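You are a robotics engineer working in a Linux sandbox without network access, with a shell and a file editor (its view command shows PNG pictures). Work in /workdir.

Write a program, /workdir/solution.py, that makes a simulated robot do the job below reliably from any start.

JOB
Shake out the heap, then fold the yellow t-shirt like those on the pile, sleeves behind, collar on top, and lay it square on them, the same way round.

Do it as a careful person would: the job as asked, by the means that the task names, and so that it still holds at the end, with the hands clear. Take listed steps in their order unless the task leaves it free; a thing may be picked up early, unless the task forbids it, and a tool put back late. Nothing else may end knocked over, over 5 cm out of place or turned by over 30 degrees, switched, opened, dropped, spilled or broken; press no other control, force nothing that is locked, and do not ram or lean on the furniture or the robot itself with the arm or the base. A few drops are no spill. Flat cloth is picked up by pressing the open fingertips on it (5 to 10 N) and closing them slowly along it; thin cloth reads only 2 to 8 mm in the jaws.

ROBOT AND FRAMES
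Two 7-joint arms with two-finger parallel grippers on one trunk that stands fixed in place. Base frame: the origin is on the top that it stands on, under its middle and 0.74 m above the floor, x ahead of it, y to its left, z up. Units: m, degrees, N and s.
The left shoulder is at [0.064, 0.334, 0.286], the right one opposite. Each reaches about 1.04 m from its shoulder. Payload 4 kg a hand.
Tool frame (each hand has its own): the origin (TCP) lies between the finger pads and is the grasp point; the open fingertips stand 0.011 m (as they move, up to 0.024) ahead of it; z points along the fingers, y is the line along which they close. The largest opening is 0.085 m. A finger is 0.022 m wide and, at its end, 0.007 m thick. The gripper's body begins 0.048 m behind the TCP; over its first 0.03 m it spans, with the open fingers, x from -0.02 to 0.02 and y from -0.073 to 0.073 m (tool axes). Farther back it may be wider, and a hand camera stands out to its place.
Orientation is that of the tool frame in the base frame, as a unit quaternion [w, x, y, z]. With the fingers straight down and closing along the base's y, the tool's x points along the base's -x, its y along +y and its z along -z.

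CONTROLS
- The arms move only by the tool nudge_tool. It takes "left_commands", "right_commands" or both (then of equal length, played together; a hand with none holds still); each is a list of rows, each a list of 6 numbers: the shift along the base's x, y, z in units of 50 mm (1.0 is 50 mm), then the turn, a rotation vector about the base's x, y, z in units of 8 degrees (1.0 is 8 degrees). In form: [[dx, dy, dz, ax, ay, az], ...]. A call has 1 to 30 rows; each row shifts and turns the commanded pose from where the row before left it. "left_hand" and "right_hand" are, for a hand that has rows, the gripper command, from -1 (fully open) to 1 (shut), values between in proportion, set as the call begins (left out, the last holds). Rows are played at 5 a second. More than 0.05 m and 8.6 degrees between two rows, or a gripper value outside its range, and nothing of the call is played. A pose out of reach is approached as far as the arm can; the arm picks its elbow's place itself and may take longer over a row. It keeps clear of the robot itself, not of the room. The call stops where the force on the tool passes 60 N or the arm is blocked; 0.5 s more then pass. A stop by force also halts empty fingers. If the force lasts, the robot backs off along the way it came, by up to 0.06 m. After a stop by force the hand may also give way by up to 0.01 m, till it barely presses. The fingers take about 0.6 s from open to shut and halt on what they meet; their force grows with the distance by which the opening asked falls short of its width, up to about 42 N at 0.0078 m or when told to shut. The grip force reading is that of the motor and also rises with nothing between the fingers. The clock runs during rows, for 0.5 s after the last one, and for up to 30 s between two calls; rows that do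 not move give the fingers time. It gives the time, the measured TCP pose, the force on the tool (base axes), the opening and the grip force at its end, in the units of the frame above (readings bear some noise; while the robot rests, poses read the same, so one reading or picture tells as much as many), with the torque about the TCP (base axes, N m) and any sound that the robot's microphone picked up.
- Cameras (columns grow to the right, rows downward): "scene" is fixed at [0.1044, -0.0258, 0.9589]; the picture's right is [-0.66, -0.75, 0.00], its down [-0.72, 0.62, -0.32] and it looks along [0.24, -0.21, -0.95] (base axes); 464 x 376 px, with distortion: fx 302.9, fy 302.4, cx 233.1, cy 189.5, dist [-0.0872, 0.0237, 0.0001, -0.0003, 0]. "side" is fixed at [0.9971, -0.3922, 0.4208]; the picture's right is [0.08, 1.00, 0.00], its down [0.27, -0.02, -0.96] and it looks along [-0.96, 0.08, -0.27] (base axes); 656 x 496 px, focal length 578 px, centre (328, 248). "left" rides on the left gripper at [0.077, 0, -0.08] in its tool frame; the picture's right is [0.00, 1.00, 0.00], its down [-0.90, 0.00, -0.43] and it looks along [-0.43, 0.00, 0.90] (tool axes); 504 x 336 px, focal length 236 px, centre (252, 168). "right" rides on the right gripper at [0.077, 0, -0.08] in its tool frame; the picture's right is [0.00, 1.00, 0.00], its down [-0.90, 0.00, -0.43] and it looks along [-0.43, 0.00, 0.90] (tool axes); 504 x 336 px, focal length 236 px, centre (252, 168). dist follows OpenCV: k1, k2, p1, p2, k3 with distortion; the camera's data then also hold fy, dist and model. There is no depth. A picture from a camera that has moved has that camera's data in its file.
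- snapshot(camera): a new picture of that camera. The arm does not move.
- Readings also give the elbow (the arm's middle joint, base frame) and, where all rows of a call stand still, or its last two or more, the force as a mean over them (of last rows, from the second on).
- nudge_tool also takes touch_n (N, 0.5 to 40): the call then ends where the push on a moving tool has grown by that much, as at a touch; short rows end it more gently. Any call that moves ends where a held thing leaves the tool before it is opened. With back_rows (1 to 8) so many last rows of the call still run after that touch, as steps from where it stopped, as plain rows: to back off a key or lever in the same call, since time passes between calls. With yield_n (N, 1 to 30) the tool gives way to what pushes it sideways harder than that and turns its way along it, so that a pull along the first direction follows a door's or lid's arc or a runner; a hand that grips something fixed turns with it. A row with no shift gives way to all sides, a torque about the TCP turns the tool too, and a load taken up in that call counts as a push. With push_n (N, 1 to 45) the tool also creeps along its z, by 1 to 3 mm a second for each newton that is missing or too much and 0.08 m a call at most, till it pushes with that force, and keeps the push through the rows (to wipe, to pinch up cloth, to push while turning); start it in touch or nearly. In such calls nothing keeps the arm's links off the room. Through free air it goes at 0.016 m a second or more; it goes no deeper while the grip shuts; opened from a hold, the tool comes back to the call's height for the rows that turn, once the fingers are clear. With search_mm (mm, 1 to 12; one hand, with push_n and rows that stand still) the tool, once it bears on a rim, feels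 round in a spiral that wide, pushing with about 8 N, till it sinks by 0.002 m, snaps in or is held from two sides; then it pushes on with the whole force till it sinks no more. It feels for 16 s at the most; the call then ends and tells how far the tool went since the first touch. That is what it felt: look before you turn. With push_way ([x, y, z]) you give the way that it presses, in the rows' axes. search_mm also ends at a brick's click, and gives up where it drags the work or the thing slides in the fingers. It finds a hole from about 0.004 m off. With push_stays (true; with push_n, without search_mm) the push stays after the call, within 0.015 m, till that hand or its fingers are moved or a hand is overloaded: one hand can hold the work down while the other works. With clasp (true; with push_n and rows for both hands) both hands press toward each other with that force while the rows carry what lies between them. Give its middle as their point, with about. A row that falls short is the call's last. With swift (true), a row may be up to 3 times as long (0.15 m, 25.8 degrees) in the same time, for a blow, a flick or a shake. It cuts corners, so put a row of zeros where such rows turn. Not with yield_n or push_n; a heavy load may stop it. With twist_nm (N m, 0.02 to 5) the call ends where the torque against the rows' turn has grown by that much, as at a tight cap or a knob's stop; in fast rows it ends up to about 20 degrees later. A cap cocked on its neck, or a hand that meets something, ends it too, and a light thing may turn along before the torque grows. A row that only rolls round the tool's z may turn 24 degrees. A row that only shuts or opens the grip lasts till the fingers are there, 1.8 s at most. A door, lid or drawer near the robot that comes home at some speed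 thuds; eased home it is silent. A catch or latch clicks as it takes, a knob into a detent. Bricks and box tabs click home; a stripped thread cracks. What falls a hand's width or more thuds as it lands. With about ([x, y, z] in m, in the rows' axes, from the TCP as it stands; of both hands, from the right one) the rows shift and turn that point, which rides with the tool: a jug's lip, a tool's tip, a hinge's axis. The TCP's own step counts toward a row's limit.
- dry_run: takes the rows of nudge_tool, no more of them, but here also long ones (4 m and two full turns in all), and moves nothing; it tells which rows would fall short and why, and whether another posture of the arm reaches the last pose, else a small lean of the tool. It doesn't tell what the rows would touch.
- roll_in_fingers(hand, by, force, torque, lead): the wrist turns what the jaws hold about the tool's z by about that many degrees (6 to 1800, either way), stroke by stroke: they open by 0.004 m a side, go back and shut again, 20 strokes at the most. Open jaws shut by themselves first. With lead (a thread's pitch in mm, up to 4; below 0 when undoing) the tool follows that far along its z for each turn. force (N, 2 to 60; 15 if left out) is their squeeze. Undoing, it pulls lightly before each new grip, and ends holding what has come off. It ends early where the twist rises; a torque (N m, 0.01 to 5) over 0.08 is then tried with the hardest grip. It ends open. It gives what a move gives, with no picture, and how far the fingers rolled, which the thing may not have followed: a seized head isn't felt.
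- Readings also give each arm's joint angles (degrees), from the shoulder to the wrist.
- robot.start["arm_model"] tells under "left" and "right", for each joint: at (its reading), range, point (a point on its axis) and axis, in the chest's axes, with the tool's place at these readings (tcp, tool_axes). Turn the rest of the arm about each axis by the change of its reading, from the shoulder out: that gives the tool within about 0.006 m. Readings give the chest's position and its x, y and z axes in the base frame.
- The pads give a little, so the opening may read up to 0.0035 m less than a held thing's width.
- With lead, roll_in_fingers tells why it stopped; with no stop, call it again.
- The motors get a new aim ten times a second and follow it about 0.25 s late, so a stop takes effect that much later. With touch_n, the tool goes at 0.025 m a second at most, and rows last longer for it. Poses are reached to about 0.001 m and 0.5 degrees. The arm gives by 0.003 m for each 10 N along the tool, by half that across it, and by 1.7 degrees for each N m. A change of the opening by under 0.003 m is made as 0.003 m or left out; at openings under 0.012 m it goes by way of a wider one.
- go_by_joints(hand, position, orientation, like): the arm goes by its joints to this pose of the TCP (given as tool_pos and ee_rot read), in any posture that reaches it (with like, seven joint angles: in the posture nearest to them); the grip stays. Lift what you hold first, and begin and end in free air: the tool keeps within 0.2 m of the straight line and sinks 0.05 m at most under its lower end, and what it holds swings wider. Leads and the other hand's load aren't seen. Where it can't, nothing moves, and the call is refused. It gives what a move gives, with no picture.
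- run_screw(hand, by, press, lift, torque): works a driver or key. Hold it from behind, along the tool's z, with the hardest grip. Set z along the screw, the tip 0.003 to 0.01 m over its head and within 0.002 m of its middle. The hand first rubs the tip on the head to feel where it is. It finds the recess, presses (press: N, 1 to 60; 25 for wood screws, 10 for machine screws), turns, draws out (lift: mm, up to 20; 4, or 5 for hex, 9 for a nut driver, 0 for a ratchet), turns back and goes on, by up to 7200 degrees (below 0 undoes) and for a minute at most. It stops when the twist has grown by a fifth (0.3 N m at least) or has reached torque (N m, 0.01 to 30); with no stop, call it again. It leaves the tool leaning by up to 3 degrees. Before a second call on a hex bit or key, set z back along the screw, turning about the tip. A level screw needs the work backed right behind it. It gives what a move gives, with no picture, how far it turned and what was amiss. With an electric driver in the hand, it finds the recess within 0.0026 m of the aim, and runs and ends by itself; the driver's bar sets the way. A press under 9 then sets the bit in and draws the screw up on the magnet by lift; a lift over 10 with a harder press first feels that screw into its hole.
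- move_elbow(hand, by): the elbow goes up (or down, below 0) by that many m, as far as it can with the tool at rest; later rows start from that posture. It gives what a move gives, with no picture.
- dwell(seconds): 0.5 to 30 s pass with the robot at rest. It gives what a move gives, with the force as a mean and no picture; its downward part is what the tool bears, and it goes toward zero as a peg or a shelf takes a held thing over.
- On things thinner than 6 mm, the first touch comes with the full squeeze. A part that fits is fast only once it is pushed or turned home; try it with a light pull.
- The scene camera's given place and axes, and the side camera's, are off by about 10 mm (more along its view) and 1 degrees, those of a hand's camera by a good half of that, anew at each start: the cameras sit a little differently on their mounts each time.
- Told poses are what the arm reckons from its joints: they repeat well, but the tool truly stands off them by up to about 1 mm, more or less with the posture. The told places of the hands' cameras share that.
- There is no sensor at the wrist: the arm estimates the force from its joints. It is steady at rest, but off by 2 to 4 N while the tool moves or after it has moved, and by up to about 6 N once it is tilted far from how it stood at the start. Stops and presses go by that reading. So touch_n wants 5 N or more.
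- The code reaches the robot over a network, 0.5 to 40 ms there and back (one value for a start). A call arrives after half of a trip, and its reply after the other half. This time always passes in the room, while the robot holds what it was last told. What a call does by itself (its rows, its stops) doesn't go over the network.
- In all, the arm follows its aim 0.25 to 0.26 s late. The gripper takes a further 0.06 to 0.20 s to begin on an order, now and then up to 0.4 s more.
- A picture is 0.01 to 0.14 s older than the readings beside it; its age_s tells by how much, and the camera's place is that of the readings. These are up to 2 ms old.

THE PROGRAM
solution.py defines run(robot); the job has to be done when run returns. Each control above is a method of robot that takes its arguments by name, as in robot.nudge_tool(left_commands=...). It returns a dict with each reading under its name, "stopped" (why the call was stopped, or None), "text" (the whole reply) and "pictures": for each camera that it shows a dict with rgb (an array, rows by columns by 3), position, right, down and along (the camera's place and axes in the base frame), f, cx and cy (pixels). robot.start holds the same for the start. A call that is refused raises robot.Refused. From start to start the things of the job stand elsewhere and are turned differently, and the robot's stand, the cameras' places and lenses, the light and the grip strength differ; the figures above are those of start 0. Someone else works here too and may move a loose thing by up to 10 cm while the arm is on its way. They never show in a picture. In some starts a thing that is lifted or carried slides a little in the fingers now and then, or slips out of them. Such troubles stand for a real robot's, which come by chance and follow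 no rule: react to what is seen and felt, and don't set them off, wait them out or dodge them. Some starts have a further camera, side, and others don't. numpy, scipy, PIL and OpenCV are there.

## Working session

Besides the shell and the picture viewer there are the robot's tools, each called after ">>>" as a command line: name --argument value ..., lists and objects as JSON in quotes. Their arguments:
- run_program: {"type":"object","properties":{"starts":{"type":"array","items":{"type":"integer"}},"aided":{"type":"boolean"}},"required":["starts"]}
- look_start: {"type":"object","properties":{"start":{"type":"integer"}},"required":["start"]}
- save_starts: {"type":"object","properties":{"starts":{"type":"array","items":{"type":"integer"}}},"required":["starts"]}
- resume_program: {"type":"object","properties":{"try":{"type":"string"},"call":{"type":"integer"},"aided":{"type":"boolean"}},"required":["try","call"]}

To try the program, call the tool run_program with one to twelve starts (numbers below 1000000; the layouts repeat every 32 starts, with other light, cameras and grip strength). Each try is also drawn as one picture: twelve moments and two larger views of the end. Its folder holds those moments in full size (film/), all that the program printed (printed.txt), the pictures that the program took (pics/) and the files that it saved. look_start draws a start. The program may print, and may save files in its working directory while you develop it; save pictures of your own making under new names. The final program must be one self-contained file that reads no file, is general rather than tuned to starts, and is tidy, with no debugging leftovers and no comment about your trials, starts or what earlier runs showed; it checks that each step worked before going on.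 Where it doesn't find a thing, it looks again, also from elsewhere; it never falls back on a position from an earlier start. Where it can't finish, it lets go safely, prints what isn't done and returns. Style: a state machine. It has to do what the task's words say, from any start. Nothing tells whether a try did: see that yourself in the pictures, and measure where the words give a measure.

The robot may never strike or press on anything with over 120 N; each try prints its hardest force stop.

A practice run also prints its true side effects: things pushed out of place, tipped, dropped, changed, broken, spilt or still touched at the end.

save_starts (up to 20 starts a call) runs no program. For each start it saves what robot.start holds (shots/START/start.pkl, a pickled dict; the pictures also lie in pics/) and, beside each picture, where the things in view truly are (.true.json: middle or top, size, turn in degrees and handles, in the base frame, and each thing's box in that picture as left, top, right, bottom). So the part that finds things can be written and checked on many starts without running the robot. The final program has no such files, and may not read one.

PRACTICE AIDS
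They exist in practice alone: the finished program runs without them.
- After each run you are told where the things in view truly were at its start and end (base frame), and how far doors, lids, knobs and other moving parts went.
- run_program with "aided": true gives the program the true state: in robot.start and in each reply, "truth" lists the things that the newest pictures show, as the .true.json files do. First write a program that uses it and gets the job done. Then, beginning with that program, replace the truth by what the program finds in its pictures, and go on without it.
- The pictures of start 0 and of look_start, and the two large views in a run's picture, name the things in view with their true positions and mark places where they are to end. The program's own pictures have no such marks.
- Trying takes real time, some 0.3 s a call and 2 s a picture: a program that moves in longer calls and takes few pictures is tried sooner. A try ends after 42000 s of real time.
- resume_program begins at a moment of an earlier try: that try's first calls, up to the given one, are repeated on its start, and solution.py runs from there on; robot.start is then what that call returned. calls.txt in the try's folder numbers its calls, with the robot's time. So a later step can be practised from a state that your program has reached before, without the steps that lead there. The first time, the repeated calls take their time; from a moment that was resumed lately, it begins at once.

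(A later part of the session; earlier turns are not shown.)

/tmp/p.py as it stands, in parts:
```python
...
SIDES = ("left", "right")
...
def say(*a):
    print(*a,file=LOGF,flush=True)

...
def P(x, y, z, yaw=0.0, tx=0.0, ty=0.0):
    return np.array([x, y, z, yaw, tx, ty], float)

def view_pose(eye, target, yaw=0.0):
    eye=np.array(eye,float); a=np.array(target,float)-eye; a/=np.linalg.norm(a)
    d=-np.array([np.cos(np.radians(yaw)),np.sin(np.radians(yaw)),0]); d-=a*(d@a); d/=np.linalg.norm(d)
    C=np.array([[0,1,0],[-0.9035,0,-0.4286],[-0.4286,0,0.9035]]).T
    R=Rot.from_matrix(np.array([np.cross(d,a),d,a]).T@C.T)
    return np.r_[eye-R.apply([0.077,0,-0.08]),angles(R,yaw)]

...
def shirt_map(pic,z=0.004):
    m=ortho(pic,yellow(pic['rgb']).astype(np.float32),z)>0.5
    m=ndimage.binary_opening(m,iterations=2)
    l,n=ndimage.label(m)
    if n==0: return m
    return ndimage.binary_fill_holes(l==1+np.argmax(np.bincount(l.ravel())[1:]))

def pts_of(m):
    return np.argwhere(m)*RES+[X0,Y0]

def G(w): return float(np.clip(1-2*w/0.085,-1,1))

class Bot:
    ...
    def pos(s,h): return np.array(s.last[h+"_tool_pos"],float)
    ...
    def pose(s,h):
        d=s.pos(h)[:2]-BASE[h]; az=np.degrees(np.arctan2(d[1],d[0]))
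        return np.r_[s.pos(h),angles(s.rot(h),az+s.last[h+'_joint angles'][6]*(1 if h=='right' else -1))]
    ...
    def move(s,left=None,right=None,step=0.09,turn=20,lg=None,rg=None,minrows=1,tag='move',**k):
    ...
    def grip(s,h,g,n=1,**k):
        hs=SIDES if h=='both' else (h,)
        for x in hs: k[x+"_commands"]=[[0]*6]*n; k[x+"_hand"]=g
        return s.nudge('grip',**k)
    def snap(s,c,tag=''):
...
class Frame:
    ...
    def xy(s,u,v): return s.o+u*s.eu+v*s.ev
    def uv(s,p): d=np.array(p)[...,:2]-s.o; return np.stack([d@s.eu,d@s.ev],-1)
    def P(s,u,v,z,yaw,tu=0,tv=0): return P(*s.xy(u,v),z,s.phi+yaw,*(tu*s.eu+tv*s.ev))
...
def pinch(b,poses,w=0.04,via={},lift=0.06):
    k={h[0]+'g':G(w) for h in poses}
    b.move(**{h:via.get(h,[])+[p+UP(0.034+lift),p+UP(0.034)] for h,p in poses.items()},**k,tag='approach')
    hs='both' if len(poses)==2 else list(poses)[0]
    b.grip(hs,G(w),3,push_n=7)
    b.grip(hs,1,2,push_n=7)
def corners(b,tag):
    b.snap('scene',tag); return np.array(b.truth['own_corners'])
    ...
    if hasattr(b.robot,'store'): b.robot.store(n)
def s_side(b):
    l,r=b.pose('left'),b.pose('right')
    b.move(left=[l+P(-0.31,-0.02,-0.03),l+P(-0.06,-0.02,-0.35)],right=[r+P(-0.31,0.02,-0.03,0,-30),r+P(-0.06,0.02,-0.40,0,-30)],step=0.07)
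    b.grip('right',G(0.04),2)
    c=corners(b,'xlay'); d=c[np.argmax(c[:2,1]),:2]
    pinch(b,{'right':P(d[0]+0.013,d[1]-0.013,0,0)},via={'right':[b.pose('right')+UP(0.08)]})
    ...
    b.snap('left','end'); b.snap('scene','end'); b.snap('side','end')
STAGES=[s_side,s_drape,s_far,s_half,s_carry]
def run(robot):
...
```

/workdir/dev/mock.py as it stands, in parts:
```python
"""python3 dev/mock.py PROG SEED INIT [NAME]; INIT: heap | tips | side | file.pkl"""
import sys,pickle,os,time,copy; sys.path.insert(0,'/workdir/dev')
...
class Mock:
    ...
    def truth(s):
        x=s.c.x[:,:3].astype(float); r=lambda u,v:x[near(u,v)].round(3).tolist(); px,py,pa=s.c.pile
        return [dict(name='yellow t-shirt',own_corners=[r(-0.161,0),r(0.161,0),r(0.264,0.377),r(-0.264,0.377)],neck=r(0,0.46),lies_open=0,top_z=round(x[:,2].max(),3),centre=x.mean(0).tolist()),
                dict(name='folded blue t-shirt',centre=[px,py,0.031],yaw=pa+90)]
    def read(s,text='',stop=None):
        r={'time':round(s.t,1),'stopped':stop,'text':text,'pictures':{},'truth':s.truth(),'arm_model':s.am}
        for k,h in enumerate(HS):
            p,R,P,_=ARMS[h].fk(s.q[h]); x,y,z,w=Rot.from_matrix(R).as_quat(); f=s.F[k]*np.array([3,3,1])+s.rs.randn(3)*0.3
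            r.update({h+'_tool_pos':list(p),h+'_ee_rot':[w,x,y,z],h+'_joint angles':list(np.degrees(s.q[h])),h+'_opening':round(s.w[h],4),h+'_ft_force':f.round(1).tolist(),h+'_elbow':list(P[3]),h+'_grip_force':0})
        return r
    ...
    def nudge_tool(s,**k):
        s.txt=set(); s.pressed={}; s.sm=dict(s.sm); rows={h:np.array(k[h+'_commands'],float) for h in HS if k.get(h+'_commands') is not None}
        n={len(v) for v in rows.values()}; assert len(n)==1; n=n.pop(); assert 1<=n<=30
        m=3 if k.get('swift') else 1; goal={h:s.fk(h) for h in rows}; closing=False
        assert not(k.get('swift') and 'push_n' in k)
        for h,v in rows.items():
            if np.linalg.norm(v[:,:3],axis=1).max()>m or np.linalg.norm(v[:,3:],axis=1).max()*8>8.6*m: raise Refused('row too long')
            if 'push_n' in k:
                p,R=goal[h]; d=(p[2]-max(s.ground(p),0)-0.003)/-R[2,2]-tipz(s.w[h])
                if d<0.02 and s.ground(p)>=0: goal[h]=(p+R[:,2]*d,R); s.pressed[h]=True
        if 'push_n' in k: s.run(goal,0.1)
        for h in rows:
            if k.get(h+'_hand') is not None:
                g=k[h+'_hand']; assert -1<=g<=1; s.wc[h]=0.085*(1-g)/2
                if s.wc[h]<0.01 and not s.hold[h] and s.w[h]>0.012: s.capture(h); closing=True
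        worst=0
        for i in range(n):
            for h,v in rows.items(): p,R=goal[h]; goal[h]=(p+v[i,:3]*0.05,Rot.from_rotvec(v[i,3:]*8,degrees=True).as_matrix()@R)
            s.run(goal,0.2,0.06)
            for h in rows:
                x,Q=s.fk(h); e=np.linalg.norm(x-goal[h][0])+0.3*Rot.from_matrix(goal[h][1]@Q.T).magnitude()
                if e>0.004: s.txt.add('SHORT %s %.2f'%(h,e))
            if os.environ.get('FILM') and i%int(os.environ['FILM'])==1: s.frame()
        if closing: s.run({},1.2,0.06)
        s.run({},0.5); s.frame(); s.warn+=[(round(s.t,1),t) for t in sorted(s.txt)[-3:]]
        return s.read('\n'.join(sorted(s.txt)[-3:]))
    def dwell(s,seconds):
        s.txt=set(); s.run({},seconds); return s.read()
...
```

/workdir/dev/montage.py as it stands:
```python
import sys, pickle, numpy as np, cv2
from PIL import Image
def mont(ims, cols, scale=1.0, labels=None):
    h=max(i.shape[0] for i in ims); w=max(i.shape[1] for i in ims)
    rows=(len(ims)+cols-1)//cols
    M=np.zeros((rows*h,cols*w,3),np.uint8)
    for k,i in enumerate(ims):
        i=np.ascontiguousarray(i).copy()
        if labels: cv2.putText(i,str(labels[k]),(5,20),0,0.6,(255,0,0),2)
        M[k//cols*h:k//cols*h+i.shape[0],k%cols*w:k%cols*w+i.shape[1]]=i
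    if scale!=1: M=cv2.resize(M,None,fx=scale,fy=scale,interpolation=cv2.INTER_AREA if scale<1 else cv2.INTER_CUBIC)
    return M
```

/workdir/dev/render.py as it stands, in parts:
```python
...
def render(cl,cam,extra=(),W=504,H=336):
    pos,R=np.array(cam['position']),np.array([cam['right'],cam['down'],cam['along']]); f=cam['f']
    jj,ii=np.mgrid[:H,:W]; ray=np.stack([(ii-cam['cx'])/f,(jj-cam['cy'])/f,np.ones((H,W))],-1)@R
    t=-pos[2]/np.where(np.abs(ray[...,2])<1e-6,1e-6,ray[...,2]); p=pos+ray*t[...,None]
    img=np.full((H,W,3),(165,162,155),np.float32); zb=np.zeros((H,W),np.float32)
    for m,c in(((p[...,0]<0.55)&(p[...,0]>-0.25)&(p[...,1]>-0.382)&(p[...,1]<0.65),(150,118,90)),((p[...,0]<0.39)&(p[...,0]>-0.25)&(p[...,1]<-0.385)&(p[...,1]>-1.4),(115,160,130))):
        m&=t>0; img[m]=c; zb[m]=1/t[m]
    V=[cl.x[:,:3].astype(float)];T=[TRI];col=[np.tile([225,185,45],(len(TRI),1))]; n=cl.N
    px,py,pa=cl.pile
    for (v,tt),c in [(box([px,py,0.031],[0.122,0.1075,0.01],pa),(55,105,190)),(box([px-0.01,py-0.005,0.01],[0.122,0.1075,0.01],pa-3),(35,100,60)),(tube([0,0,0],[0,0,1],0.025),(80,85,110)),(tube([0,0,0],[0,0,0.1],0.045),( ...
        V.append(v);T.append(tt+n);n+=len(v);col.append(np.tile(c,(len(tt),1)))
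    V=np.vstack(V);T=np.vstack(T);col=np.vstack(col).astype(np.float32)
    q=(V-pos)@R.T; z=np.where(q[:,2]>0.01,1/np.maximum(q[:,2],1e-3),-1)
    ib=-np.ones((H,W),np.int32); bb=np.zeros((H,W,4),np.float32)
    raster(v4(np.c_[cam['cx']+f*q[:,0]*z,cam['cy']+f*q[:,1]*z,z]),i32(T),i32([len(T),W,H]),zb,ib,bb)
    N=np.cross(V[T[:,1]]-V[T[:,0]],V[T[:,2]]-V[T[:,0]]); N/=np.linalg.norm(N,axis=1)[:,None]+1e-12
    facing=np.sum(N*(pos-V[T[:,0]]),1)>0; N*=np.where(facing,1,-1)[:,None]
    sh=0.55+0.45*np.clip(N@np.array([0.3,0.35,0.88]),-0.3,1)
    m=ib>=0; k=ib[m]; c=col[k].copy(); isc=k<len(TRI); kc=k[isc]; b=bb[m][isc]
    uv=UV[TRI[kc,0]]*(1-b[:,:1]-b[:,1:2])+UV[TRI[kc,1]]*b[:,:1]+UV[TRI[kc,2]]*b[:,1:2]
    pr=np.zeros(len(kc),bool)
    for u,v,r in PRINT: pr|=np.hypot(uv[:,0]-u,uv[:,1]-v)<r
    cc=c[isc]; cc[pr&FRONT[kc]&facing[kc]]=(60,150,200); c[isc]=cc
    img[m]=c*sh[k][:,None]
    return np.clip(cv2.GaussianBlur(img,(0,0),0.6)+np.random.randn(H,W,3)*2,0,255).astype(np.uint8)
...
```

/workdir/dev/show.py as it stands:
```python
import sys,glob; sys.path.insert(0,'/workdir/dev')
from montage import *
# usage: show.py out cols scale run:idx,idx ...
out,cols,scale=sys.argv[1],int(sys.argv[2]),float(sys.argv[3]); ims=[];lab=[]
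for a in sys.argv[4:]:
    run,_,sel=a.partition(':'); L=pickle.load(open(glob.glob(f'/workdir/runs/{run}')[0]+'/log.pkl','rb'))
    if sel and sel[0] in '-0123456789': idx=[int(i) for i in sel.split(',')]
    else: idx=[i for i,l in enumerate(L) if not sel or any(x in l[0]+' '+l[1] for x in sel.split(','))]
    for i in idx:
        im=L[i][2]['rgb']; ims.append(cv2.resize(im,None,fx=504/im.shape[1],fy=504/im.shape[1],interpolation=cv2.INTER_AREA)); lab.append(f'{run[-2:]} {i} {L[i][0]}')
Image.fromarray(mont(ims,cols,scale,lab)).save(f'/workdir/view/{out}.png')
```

View /workdir/view/a.png

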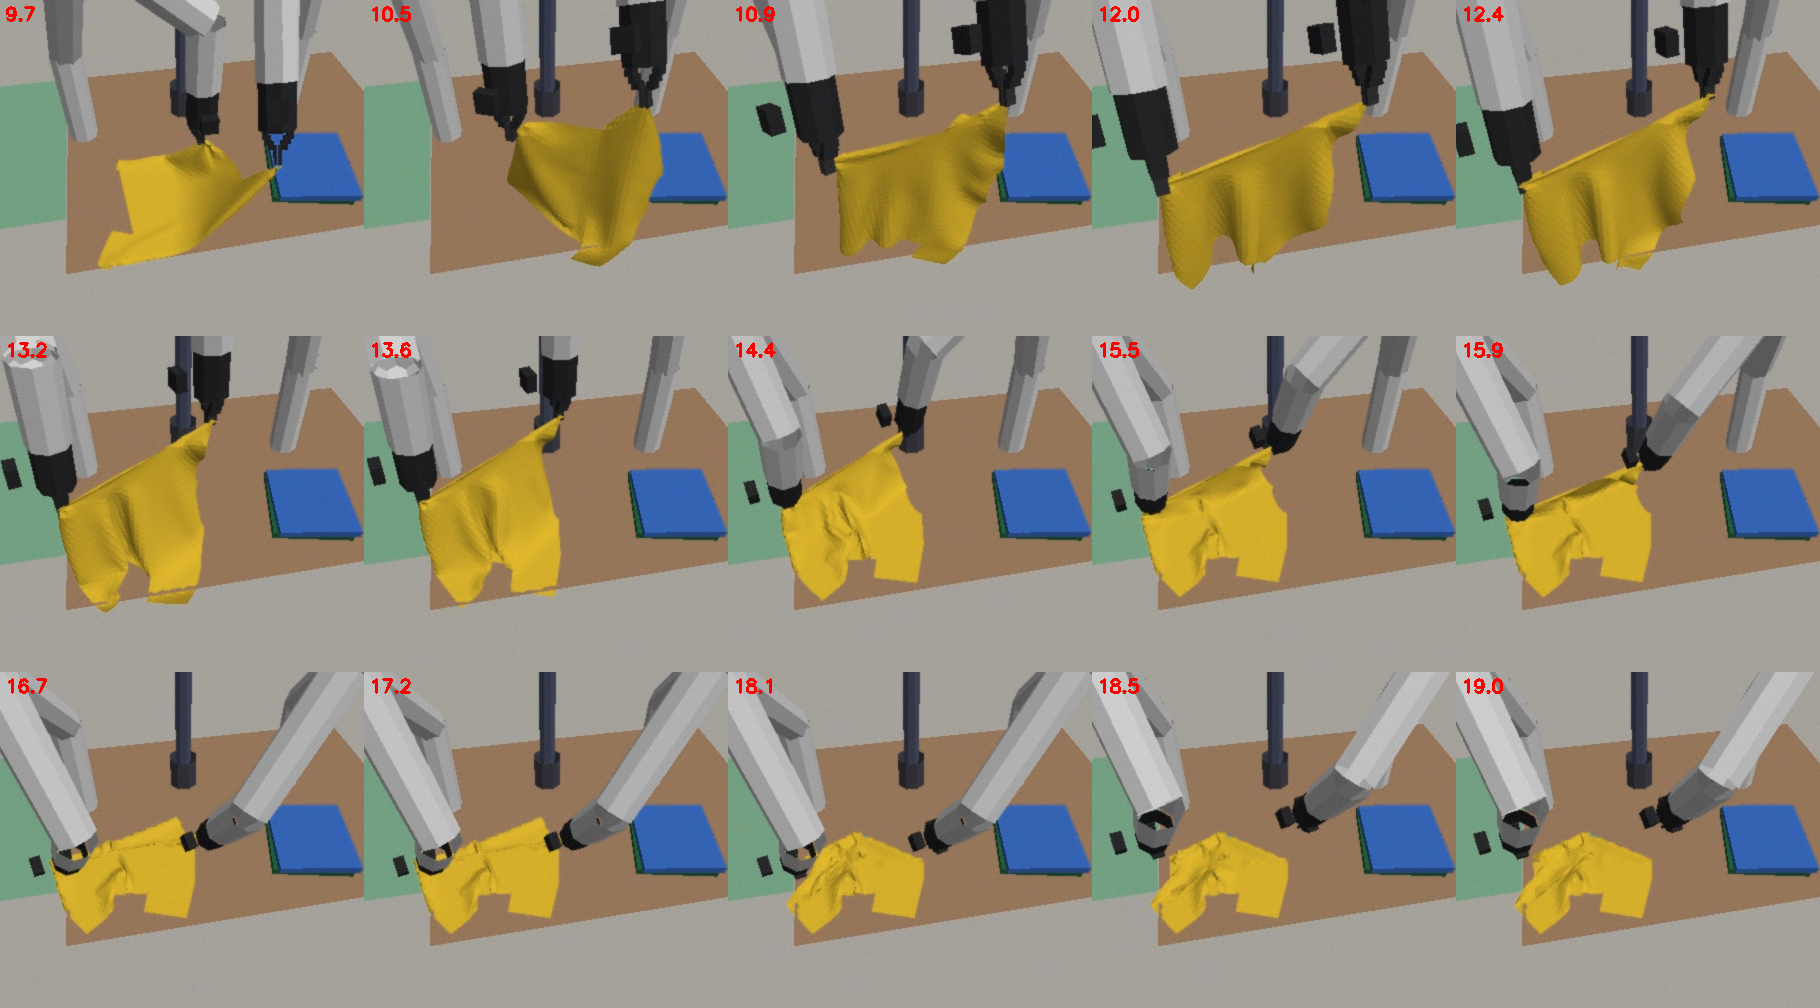

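```bash
cd /workdir; python3 - <<'E'
s=open('dev/exp4.py').read()
head=s[:s.index('def s_side')]
tail=s[s.index('STAGES='):].replace('s_side,s_drape,s_far,s_half,s_carry','s_drape,s_sleeves,s_hem,s_half,s_carry')
mid='''
YC=-0.165; XT=0.178
def release(b,d,w=0.03,up=0.1,hs=SIDES):
    b.grip('both' if len(hs)==2 else hs[0],G(w),2)
    b.move(**{h:[b.pose(h)+P(*d,0.02),b.pose(h)+P(*d,up)] for h in hs},tag='clear')
def look(b,tag,eye=(0.46,-0.1,0.53),at=(0.27,-0.16,0),yaw=-10):
    b.move(left=view_pose(eye,at,yaw),right=P(0.45,-0.52,0.2,-10))
    pic=b.snap('left',tag); b.snap('side',tag)
    return pic,corners(b,tag)
def s_drape(b):
    half=np.linalg.norm(b.pos('left')-b.pos('right'))/2-0.006; b.half=half
    W=[(0.62,0.32,15),(0.56,0.26,5),(0.42,0.17,-5),(0.28,0.10,-20),(XT+0.02,0.085,-30),(XT,0.05,-30)]
    b.move(left=[P(x,YC+half,z,-10,t) for x,z,t in W],right=[P(x,YC-half,z,10,t) for x,z,t in W],step=0.06)
    b.snap('side','draped'); b.snap('scene','draped')
def s_sleeves(b):
    half=np.linalg.norm(b.pos('left')-b.pos('right'))/2
    def arc(sg,A): return [P(XT,YC+sg*(0.105+0.14*np.cos(np.radians(a))),0.04+0.10*np.sin(np.radians(a)),-10*sg,-30,sg*(-20+25*a/180)) for a in A]
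    b.move(left=arc(1,(10,35,60,75,75,75,75)),right=arc(-1,(10,35,60,90,120,150,180)),step=0.05,turn=10)
    b.snap('side','sl1'); b.snap('scene','sl1')
    b.grip('right',G(0.03),2)
    r=b.pose('right')
    b.move(right=[r+P(0.01,0,0.05),r+P(0.05,-0.08,0.14),r+P(0.15,-0.25,0.16)],left=arc(1,(75,75,100,125,150,180)),step=0.07)
    release(b,(0.01,0),hs=('left',))
def s_hem(b):
    pic,c=look(b,'sleeves'); l,r=sorted(c[:2,:2],key=lambda p:-p[1]); yc=(l[1]+r[1])/2
    l=np.array([min(l[0]-0.014,0.535),l[1]-0.012]); r=np.array([min(r[0]-0.014,0.535),r[1]+0.012])
    pinch(b,{'left':P(*l,0,0),'right':P(*r,0,0)})
    def arc(p,sg): return [P(p[0],p[1]-sg*0.05*(1-np.cos(a)),0.028+0.028*np.sin(a)+0.006*a/np.pi,0,0,-sg*15*a/np.pi) for a in np.radians([45,90,135,180])]
    b.move(left=arc(l,1),right=arc(r,-1),step=0.04,turn=8)
    b.snap('side','hem'); b.snap('scene','hem'); b.snap('left','hem')
    release(b,(0,0))
def s_half(b):
    pic,c=look(b,'strip'); p=pts_of(shirt_map(pic)); q=p[p[:,0]>p[:,0].max()-0.04]
    yc=(q[:,1].min()+q[:,1].max())/2; xh=min(c[:2,0].mean()-0.018,0.522); xn=b.truth['neck'][0]-0.012; say('strip',yc,np.ptp(q[:,1]),xh,xn)
    F=Frame((xn+0.14,yc),0); v=xh-F.o[0]
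    pl=lambda f,v,z,tv=0:f.P(-0.078,v,z,-90,12,tv); pr=lambda f,v,z,tv=0:f.P(0.078,v,z,-90,-15,tv)
    pinch(b,{'left':pl(F,v,0),'right':pr(F,v,0)},w=0.04)
    W=[(F,v,0.07)]; R=0.17
    for a in (10,25,40,55,70):
        F2=Frame(F.o+[0.02+R*np.sin(np.radians(a)),R*(1-np.cos(np.radians(a)))],a); W.append((F2,v-0.01,0.085))
    b.move(left=[pl(*w) for w in W],right=[pr(*w) for w in W],step=0.048,turn=8)
    b.snap('side','towed'); b.snap('scene','towed')
    W=[(F2,v-0.05,0.15,0),(F2,0.15,0.2,0),(F2,0.04,0.185,5),(F2,-0.06,0.125,10),(F2,-0.115,0.05,20)]
    b.move(left=[pl(*w) for w in W],right=[pr(*w) for w in W],step=0.048,turn=8)
    b.snap('side','half'); b.snap('scene','half')
    release(b,-F2.ev*0.02)
def s_carry(b):
    pic,c=look(b,'packet',(0.46,0,0.45),(0.33,-0.07,0)); p=pts_of(shirt_map(pic,0.012))
    (cx,cy),_,a=cv2.minAreaRect((p*1000).astype(np.float32)); F=Frame((cx/1000,cy/1000),(a-25)%90+25); p=F.uv(p)
    lo,hi=np.percentile(p,0.5,axis=0),np.percentile(p,99.5,axis=0); say('packet',F.o,F.phi,lo,hi)
    F=Frame(F.xy((lo[0]+hi[0])/2,hi[1]-0.014),F.phi); length=hi[1]-lo[1]
    pr=lambda f,v,z,tv=0:f.P(-0.075,v,z,-90,12,tv); pl=lambda f,v,z,tv=0:f.P(0.075,v,z,-90,-15,tv)
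    pinch(b,{'right':pr(F,0,0),'left':pl(F,0,0)},w=0.05,via={'right':[pr(F,-0.2,0.2),pr(F,0,0.16)],'left':[pl(F,0.1,0.3),pl(F,0,0.16)]})
    pile=[t for l in b.log for t in l[3] if 'blue t' in t['name']]
    pc,pa=(pile[-1]['centre'][:2],pile[-1]['yaw']-90) if pile else ((0.35,0.3),-10)
    T=Frame(pc,pa+180); W=[(F,-0.03,0.12),(F,-0.12,0.25),(F,-0.14,0.33)]
    m=F.xy(0,-0.14); e=T.xy(0,0.1)
    for a in (0.25,0.5,0.75,1): W.append((Frame(m+(e-m)*a+[0.1*np.sin(np.pi*a),0],F.phi+(T.phi-F.phi)*a),0,0.33,25*a))
    b.move(right=[pr(*w) for w in W],left=[pl(*w) for w in W],step=0.048,turn=8)
    b.snap('side','carried'); b.snap('scene','carried')
    W=[(T,0.1,0.29,25),(T,0.04,0.24,25),(T,-0.04,0.16,25),(T,-0.09,0.11,25),(T,-0.115,0.08,30)]
    b.move(right=[pr(*w) for w in W],left=[pl(*w) for w in W],step=0.03,turn=8)
    b.snap('scene','placed')
    release(b,-T.ev*0.025,0.04)
    b.move(left=view_pose([pc[0]+0.08,pc[1],0.45],[pc[0]-0.04,pc[1],0],0),right=P(0.5,-0.2,0.25,60))
    b.snap('left','end'); b.snap('scene','end'); b.snap('side','end')
'''
open('dev/exp5.py','w').write(head+mid+tail)
s=open('dev/mock.py').read()
s=s.replace("s.warn+=[(round(s.t,1),t) for t in sorted(s.txt)[-3:]]\n        return s.read('\\n'.join(sorted(s.txt)[-3:]))","w={t[:6]:t for t in sorted(s.txt,key=lambda t:(t[:4]!='ARMS')*t or str(1-float(t[5:9])))}; s.warn+=[(round(s.t,1),t) for t in w.values()]\n        return s.read('\\n'.join(w.values()))")
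open('dev/mock.py','w').write(s)
s=open('dev/render.py').read()
s=s.replace("zb[m]=1/t[m]","zb[m]=1/(t[m]+0.02)")
open('dev/render.py','w').write(s)
E
cat dev/base.py dev/exp5.py > /tmp/p.py; FILM=6 python3 dev/mock.py /tmp/p.py 2 tips m; grep -E "^(uv|strip|packet)" runs/m/log.txt
```

```text
m sim 54 real 49 x -0.159 0.202 (-.122 .122) y -0.164 0.195 (.1075) z -0.004 0.053 neck [ 0.037 -0.087  0.046]
[(9.6, 'ARMS 0.11 grip grip'), (19.3, 'ARMS 0.00 grip grip'), (20.2, 'ARMS 0.00 grip grip'), (21.1, 'ARMS 0.00 grip grip'), (22.6, 'ARMS 0.05 grip grip'), (30.4, 'SHORT right 0.03'), (33.3, 'SHORT right 0.08'), (47.6, 'SHORT left 0.09')]
strip -0.18700000000000003 0.07 0.5045 0.243
packet [ 0.34841574 -0.16772174] 88.97696685791016 [-0.17773315 -0.09840643] [0.17537627 0.10008478]
```

View /workdir/runs/m/film.png

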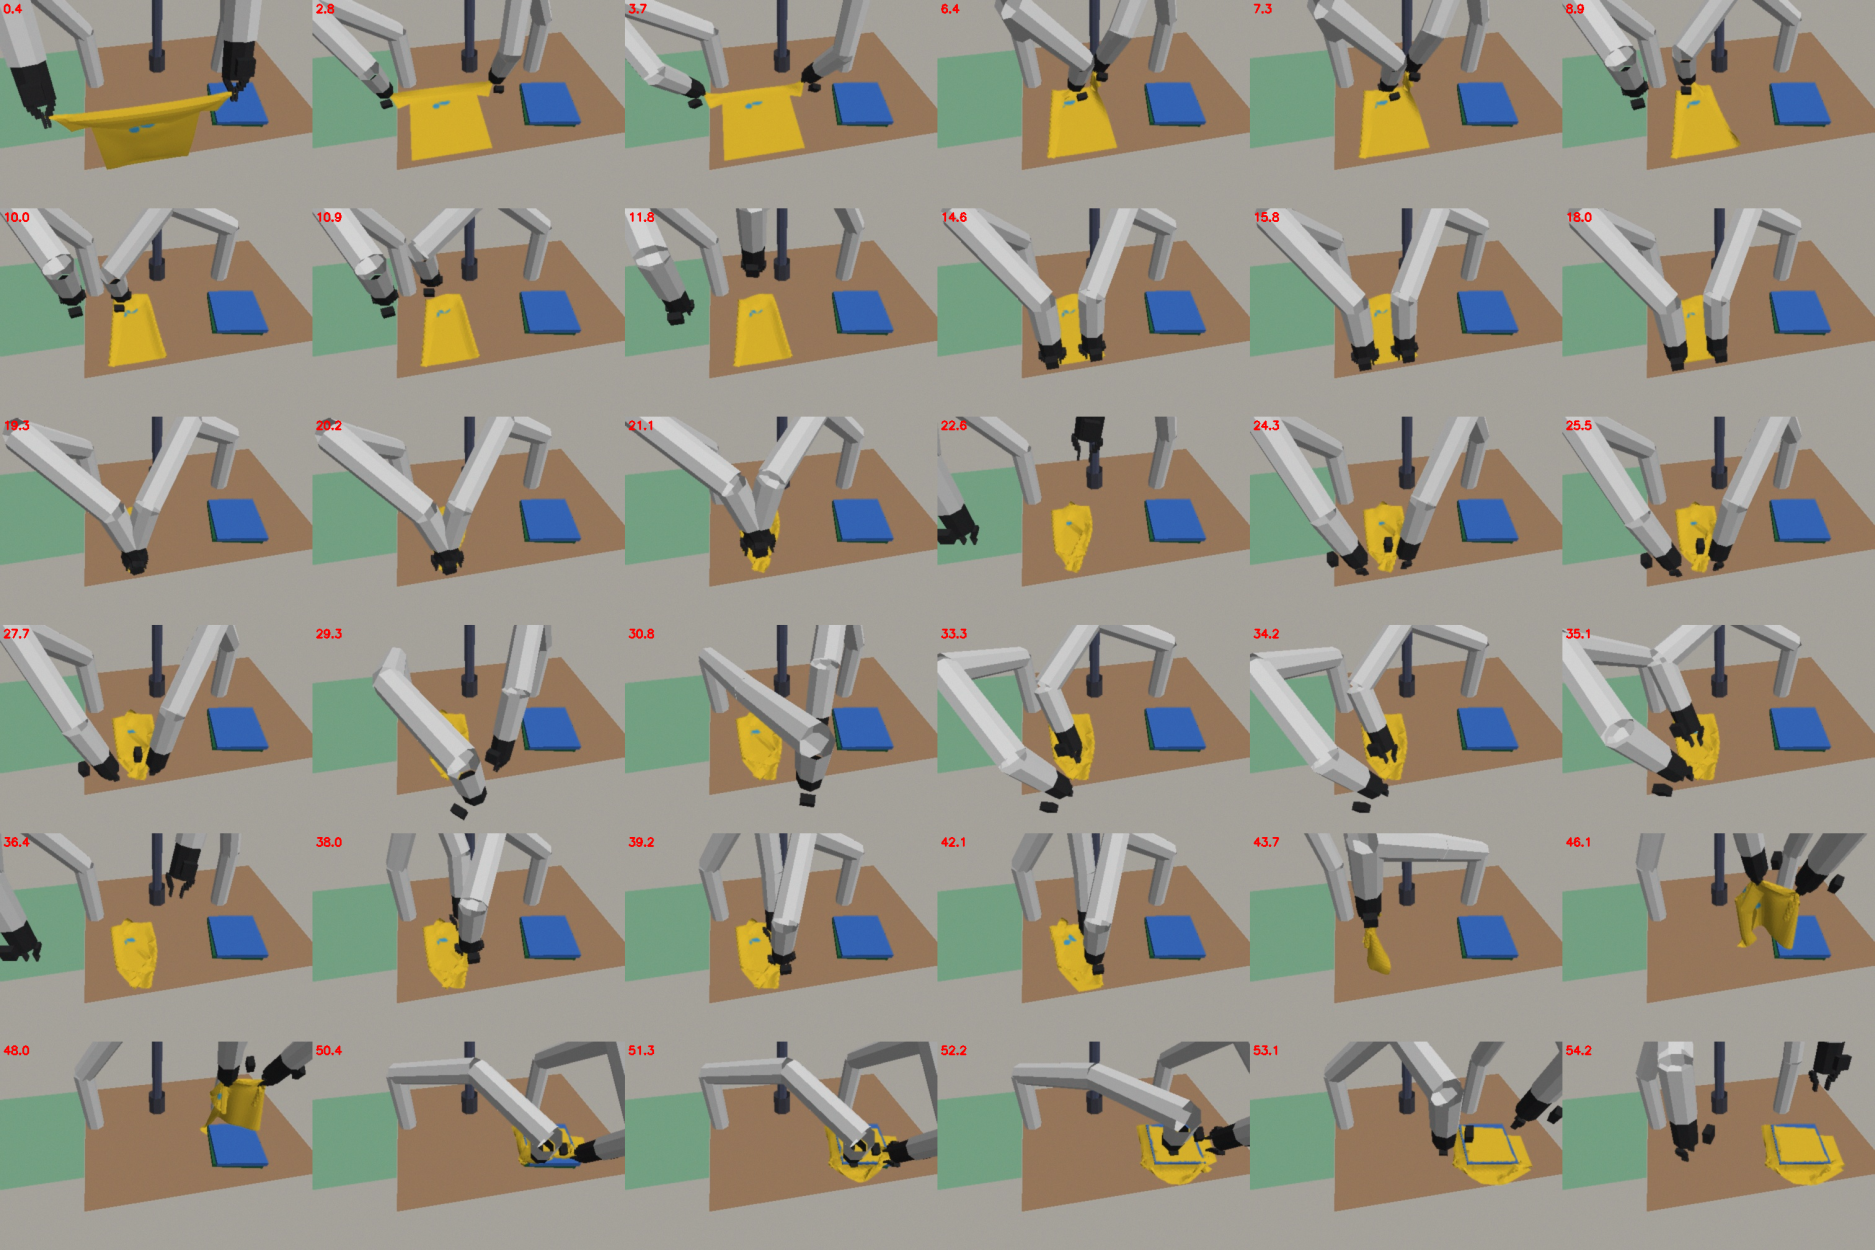

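```bash
cd /workdir; python3 dev/show.py a 4 0.95 m:0,1,2,3,4,5,6; grep -A1 "sleeves" runs/m/log.txt | head
```

```text
12 snap left sleeves
      truth [[0.526, -0.267, 0.003], [0.523, -0.094, 0.004], [0.17, -0.229, 0.024], [0.156, -0.165, 0.021]] [0.229, -0.164, 0.005] 0 0.037
13 snap side sleeves
      truth [[0.526, -0.267, 0.003], [0.523, -0.094, 0.004], [0.17, -0.229, 0.024], [0.156, -0.165, 0.021]] [0.229, -0.164, 0.005] 0 0.037
14 snap scene sleeves
      truth [[0.526, -0.267, 0.003], [0.523, -0.094, 0.004], [0.17, -0.229, 0.024], [0.156, -0.165, 0.021]] [0.229, -0.164, 0.005] 0 0.037
```

View /workdir/view/a.png

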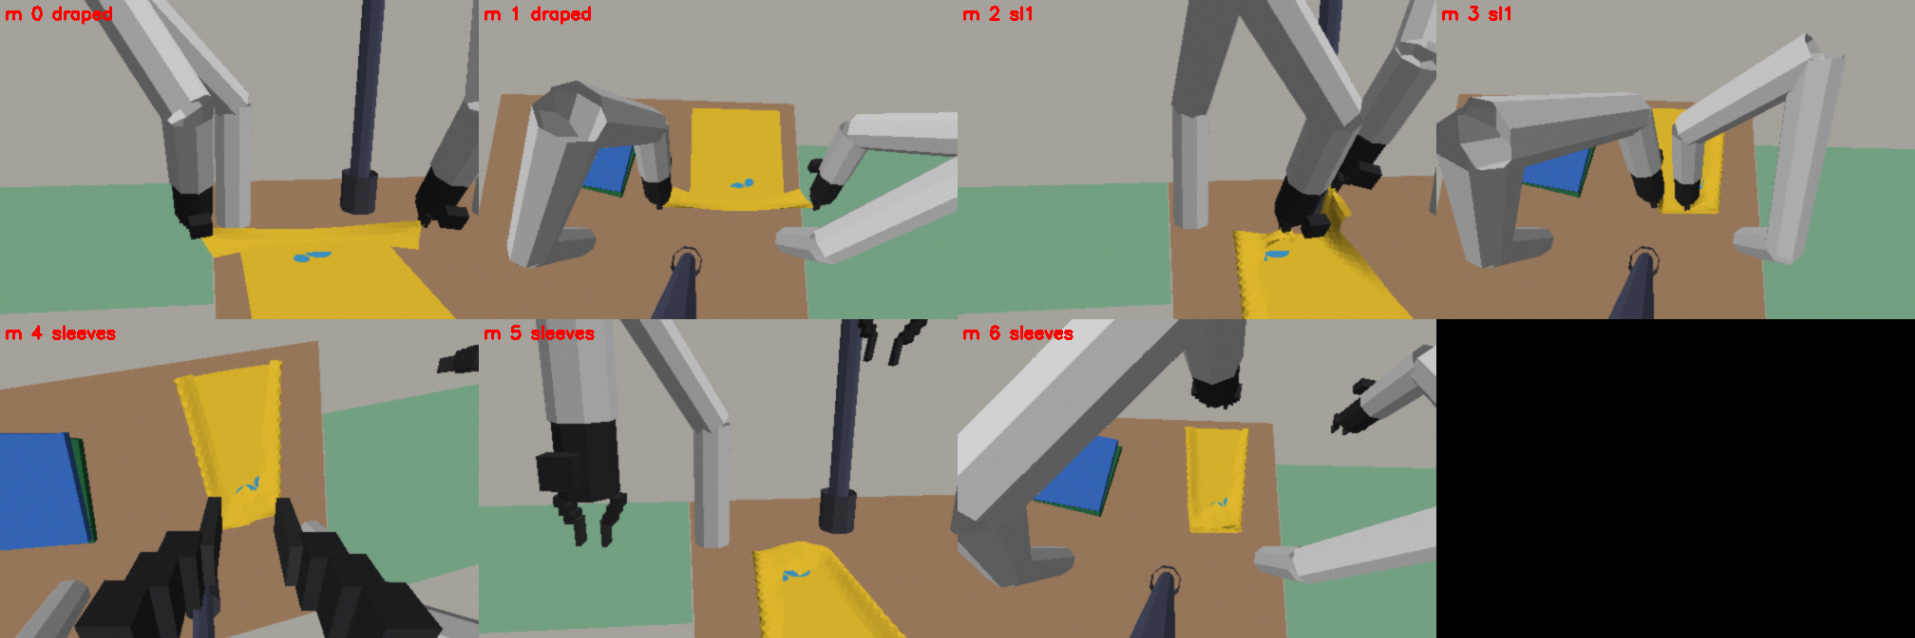

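```bash
cd /workdir; python3 - <<'E'
s=open('dev/exp5.py').read()
s=s.replace("""    b.move(left=[P(x,YC+half,z,-10,t) for x,z,t in W],right=[P(x,YC-half,z,10,t) for x,z,t in W],step=0.06)
""","""    for V in (W[:4],W[4:]):
        b.move(left=[P(x,YC+half,z,-10,t) for x,z,t in V],right=[P(x,YC-half,z,10,t) for x,z,t in V],step=0.06)
        b.snap('side','draped'); b.snap('scene','draped')
    b.snap('left','draped'); b.snap('right','draped')
""").replace("    b.snap('side','draped'); b.snap('scene','draped')\ndef","def")
s=s.replace("0.105+0.14*np.cos","0.11+0.135*np.cos").replace("arc(1,(10,35,60,75,75,75,75))","arc(1,(10,35,55,60,60,60,60))").replace("arc(1,(75,75,100,125,150,180))","arc(1,(60,65,90,120,150,180))")
s=s.replace("sg*(-20+25*a/180))","sg*(-20+20*a/180))")
s=s.replace("    release(b,(0.01,0),hs=('left',))\n","    release(b,(0.01,0),hs=('left',))\n    look(b,'sleeves')\n")
s=s.replace("eye=(0.46,-0.1,0.53),at=(0.27,-0.16,0),yaw=-10","eye=(0.42,-0.1,0.5),at=(0.3,-0.17,0),yaw=-85")
s=s.replace("'0,5'","'0,2'")
open('dev/exp5.py','w').write(s)
E
cat dev/base.py dev/exp5.py > solution.py; FILM=6 python3 dev/mock.py solution.py 2 tips m; tail -32 runs/m/log.txt
```

```text
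m sim 13 real 9 x -0.125 0.268 (-.122 .122) y -0.599 -0.306 (.1075) z 0.001 0.031 neck [-0.016 -0.478  0.005]
[]
      r [0.178, -0.14, 0.04] [10.0, -30.0, 0.0] 0.003 [0.0, -0.1, -0.2] [2, 51, -47, 127, 23, 40, -55]
      # 
10 snap side sl1
      truth [[0.52, -0.263, 0.003], [0.516, -0.004, 0.001], [0.171, 0.022, 0.114], [0.172, -0.152, 0.029]] [0.249, -0.164, 0.005] 0 0.117
11 snap scene sl1
      truth [[0.52, -0.263, 0.003], [0.516, -0.004, 0.001], [0.171, 0.022, 0.114], [0.172, -0.152, 0.029]] [0.249, -0.164, 0.005] 0 0.117
12 grip t 7.8 real 6 stop None
      l [0.178, 0.012, 0.127] [-10.0, -30.0, -13.0] 0.003 [0.1, 0.2, -0.4] [46, 29, 4, 120, -40, 54, -1]
      r [0.178, -0.14, 0.04] [10.0, -30.0, 0.0] 0.03 [-0.2, -0.0, 0.2] [2, 51, -47, 127, 23, 40, -55]
      # 
13 move t 10.1 real 8 stop None
      l [0.178, -0.19, 0.04] [-10.0, -30.0, -0.0] 0.003 [0.7, 0.3, 0.1] [65, 57, 6, 75, -34, 68, -33]
      r [0.328, -0.39, 0.2] [10.0, -30.0, 0.0] 0.03 [0.3, 0.1, -0.4] [-46, 40, -60, 102, 25, 89, -15]
      # 
14 grip t 11.0 real 8 stop None
      l [0.178, -0.19, 0.04] [-10.0, -30.0, -0.0] 0.03 [0.9, -0.2, -0.3] [65, 57, 6, 75, -34, 68, -33]
      r [0.328, -0.39, 0.2] [10.0, -30.0, 0.0] 0.03 [0.2, -0.0, -0.0] [-46, 40, -60, 102, 25, 89, -15]
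      # 
15 clear t 11.9 real 9 stop None
      l [0.188, -0.19, 0.14] [-10.0, -30.0, -0.0] 0.03 [-0.4, 0.3, -0.3] [65, 49, 7, 70, -32, 79, -38]
      r [0.328, -0.39, 0.2] [10.0, -30.0, 0.0] 0.03 [-0.2, -0.1, -0.5] [-46, 40, -60, 102, 25, 89, -15]
      # 
16 move t 13.4 real 9 stop None
      l [0.392, -0.079, 0.395] [-81.0, -10.0, -33.0] 0.03 [0.4, 0.1, 0.2] [29, 19, -4, 77, -33, 75, 54]
      r [0.45, -0.52, 0.2] [-10.0, -0.0, 0.0] 0.03 [-0.4, 0.2, -0.2] [-63, 36, -59, 97, 33, 67, -15]
      # 
17 snap left sleeves
      truth [[0.512, -0.326, 0.001], [0.519, -0.065, 0.003], [0.172, -0.224, 0.03], [0.196, -0.097, 0.008]] [0.251, -0.168, 0.005] 0 0.031
18 snap side sleeves
      truth [[0.512, -0.326, 0.001], [0.519, -0.065, 0.003], [0.172, -0.224, 0.03], [0.196, -0.097, 0.008]] [0.251, -0.168, 0.005] 0 0.031
19 snap scene sleeves
      truth [[0.512, -0.326, 0.001], [0.519, -0.065, 0.003], [0.172, -0.224, 0.03], [0.196, -0.097, 0.008]] [0.251, -0.168, 0.005] 0 0.031
```

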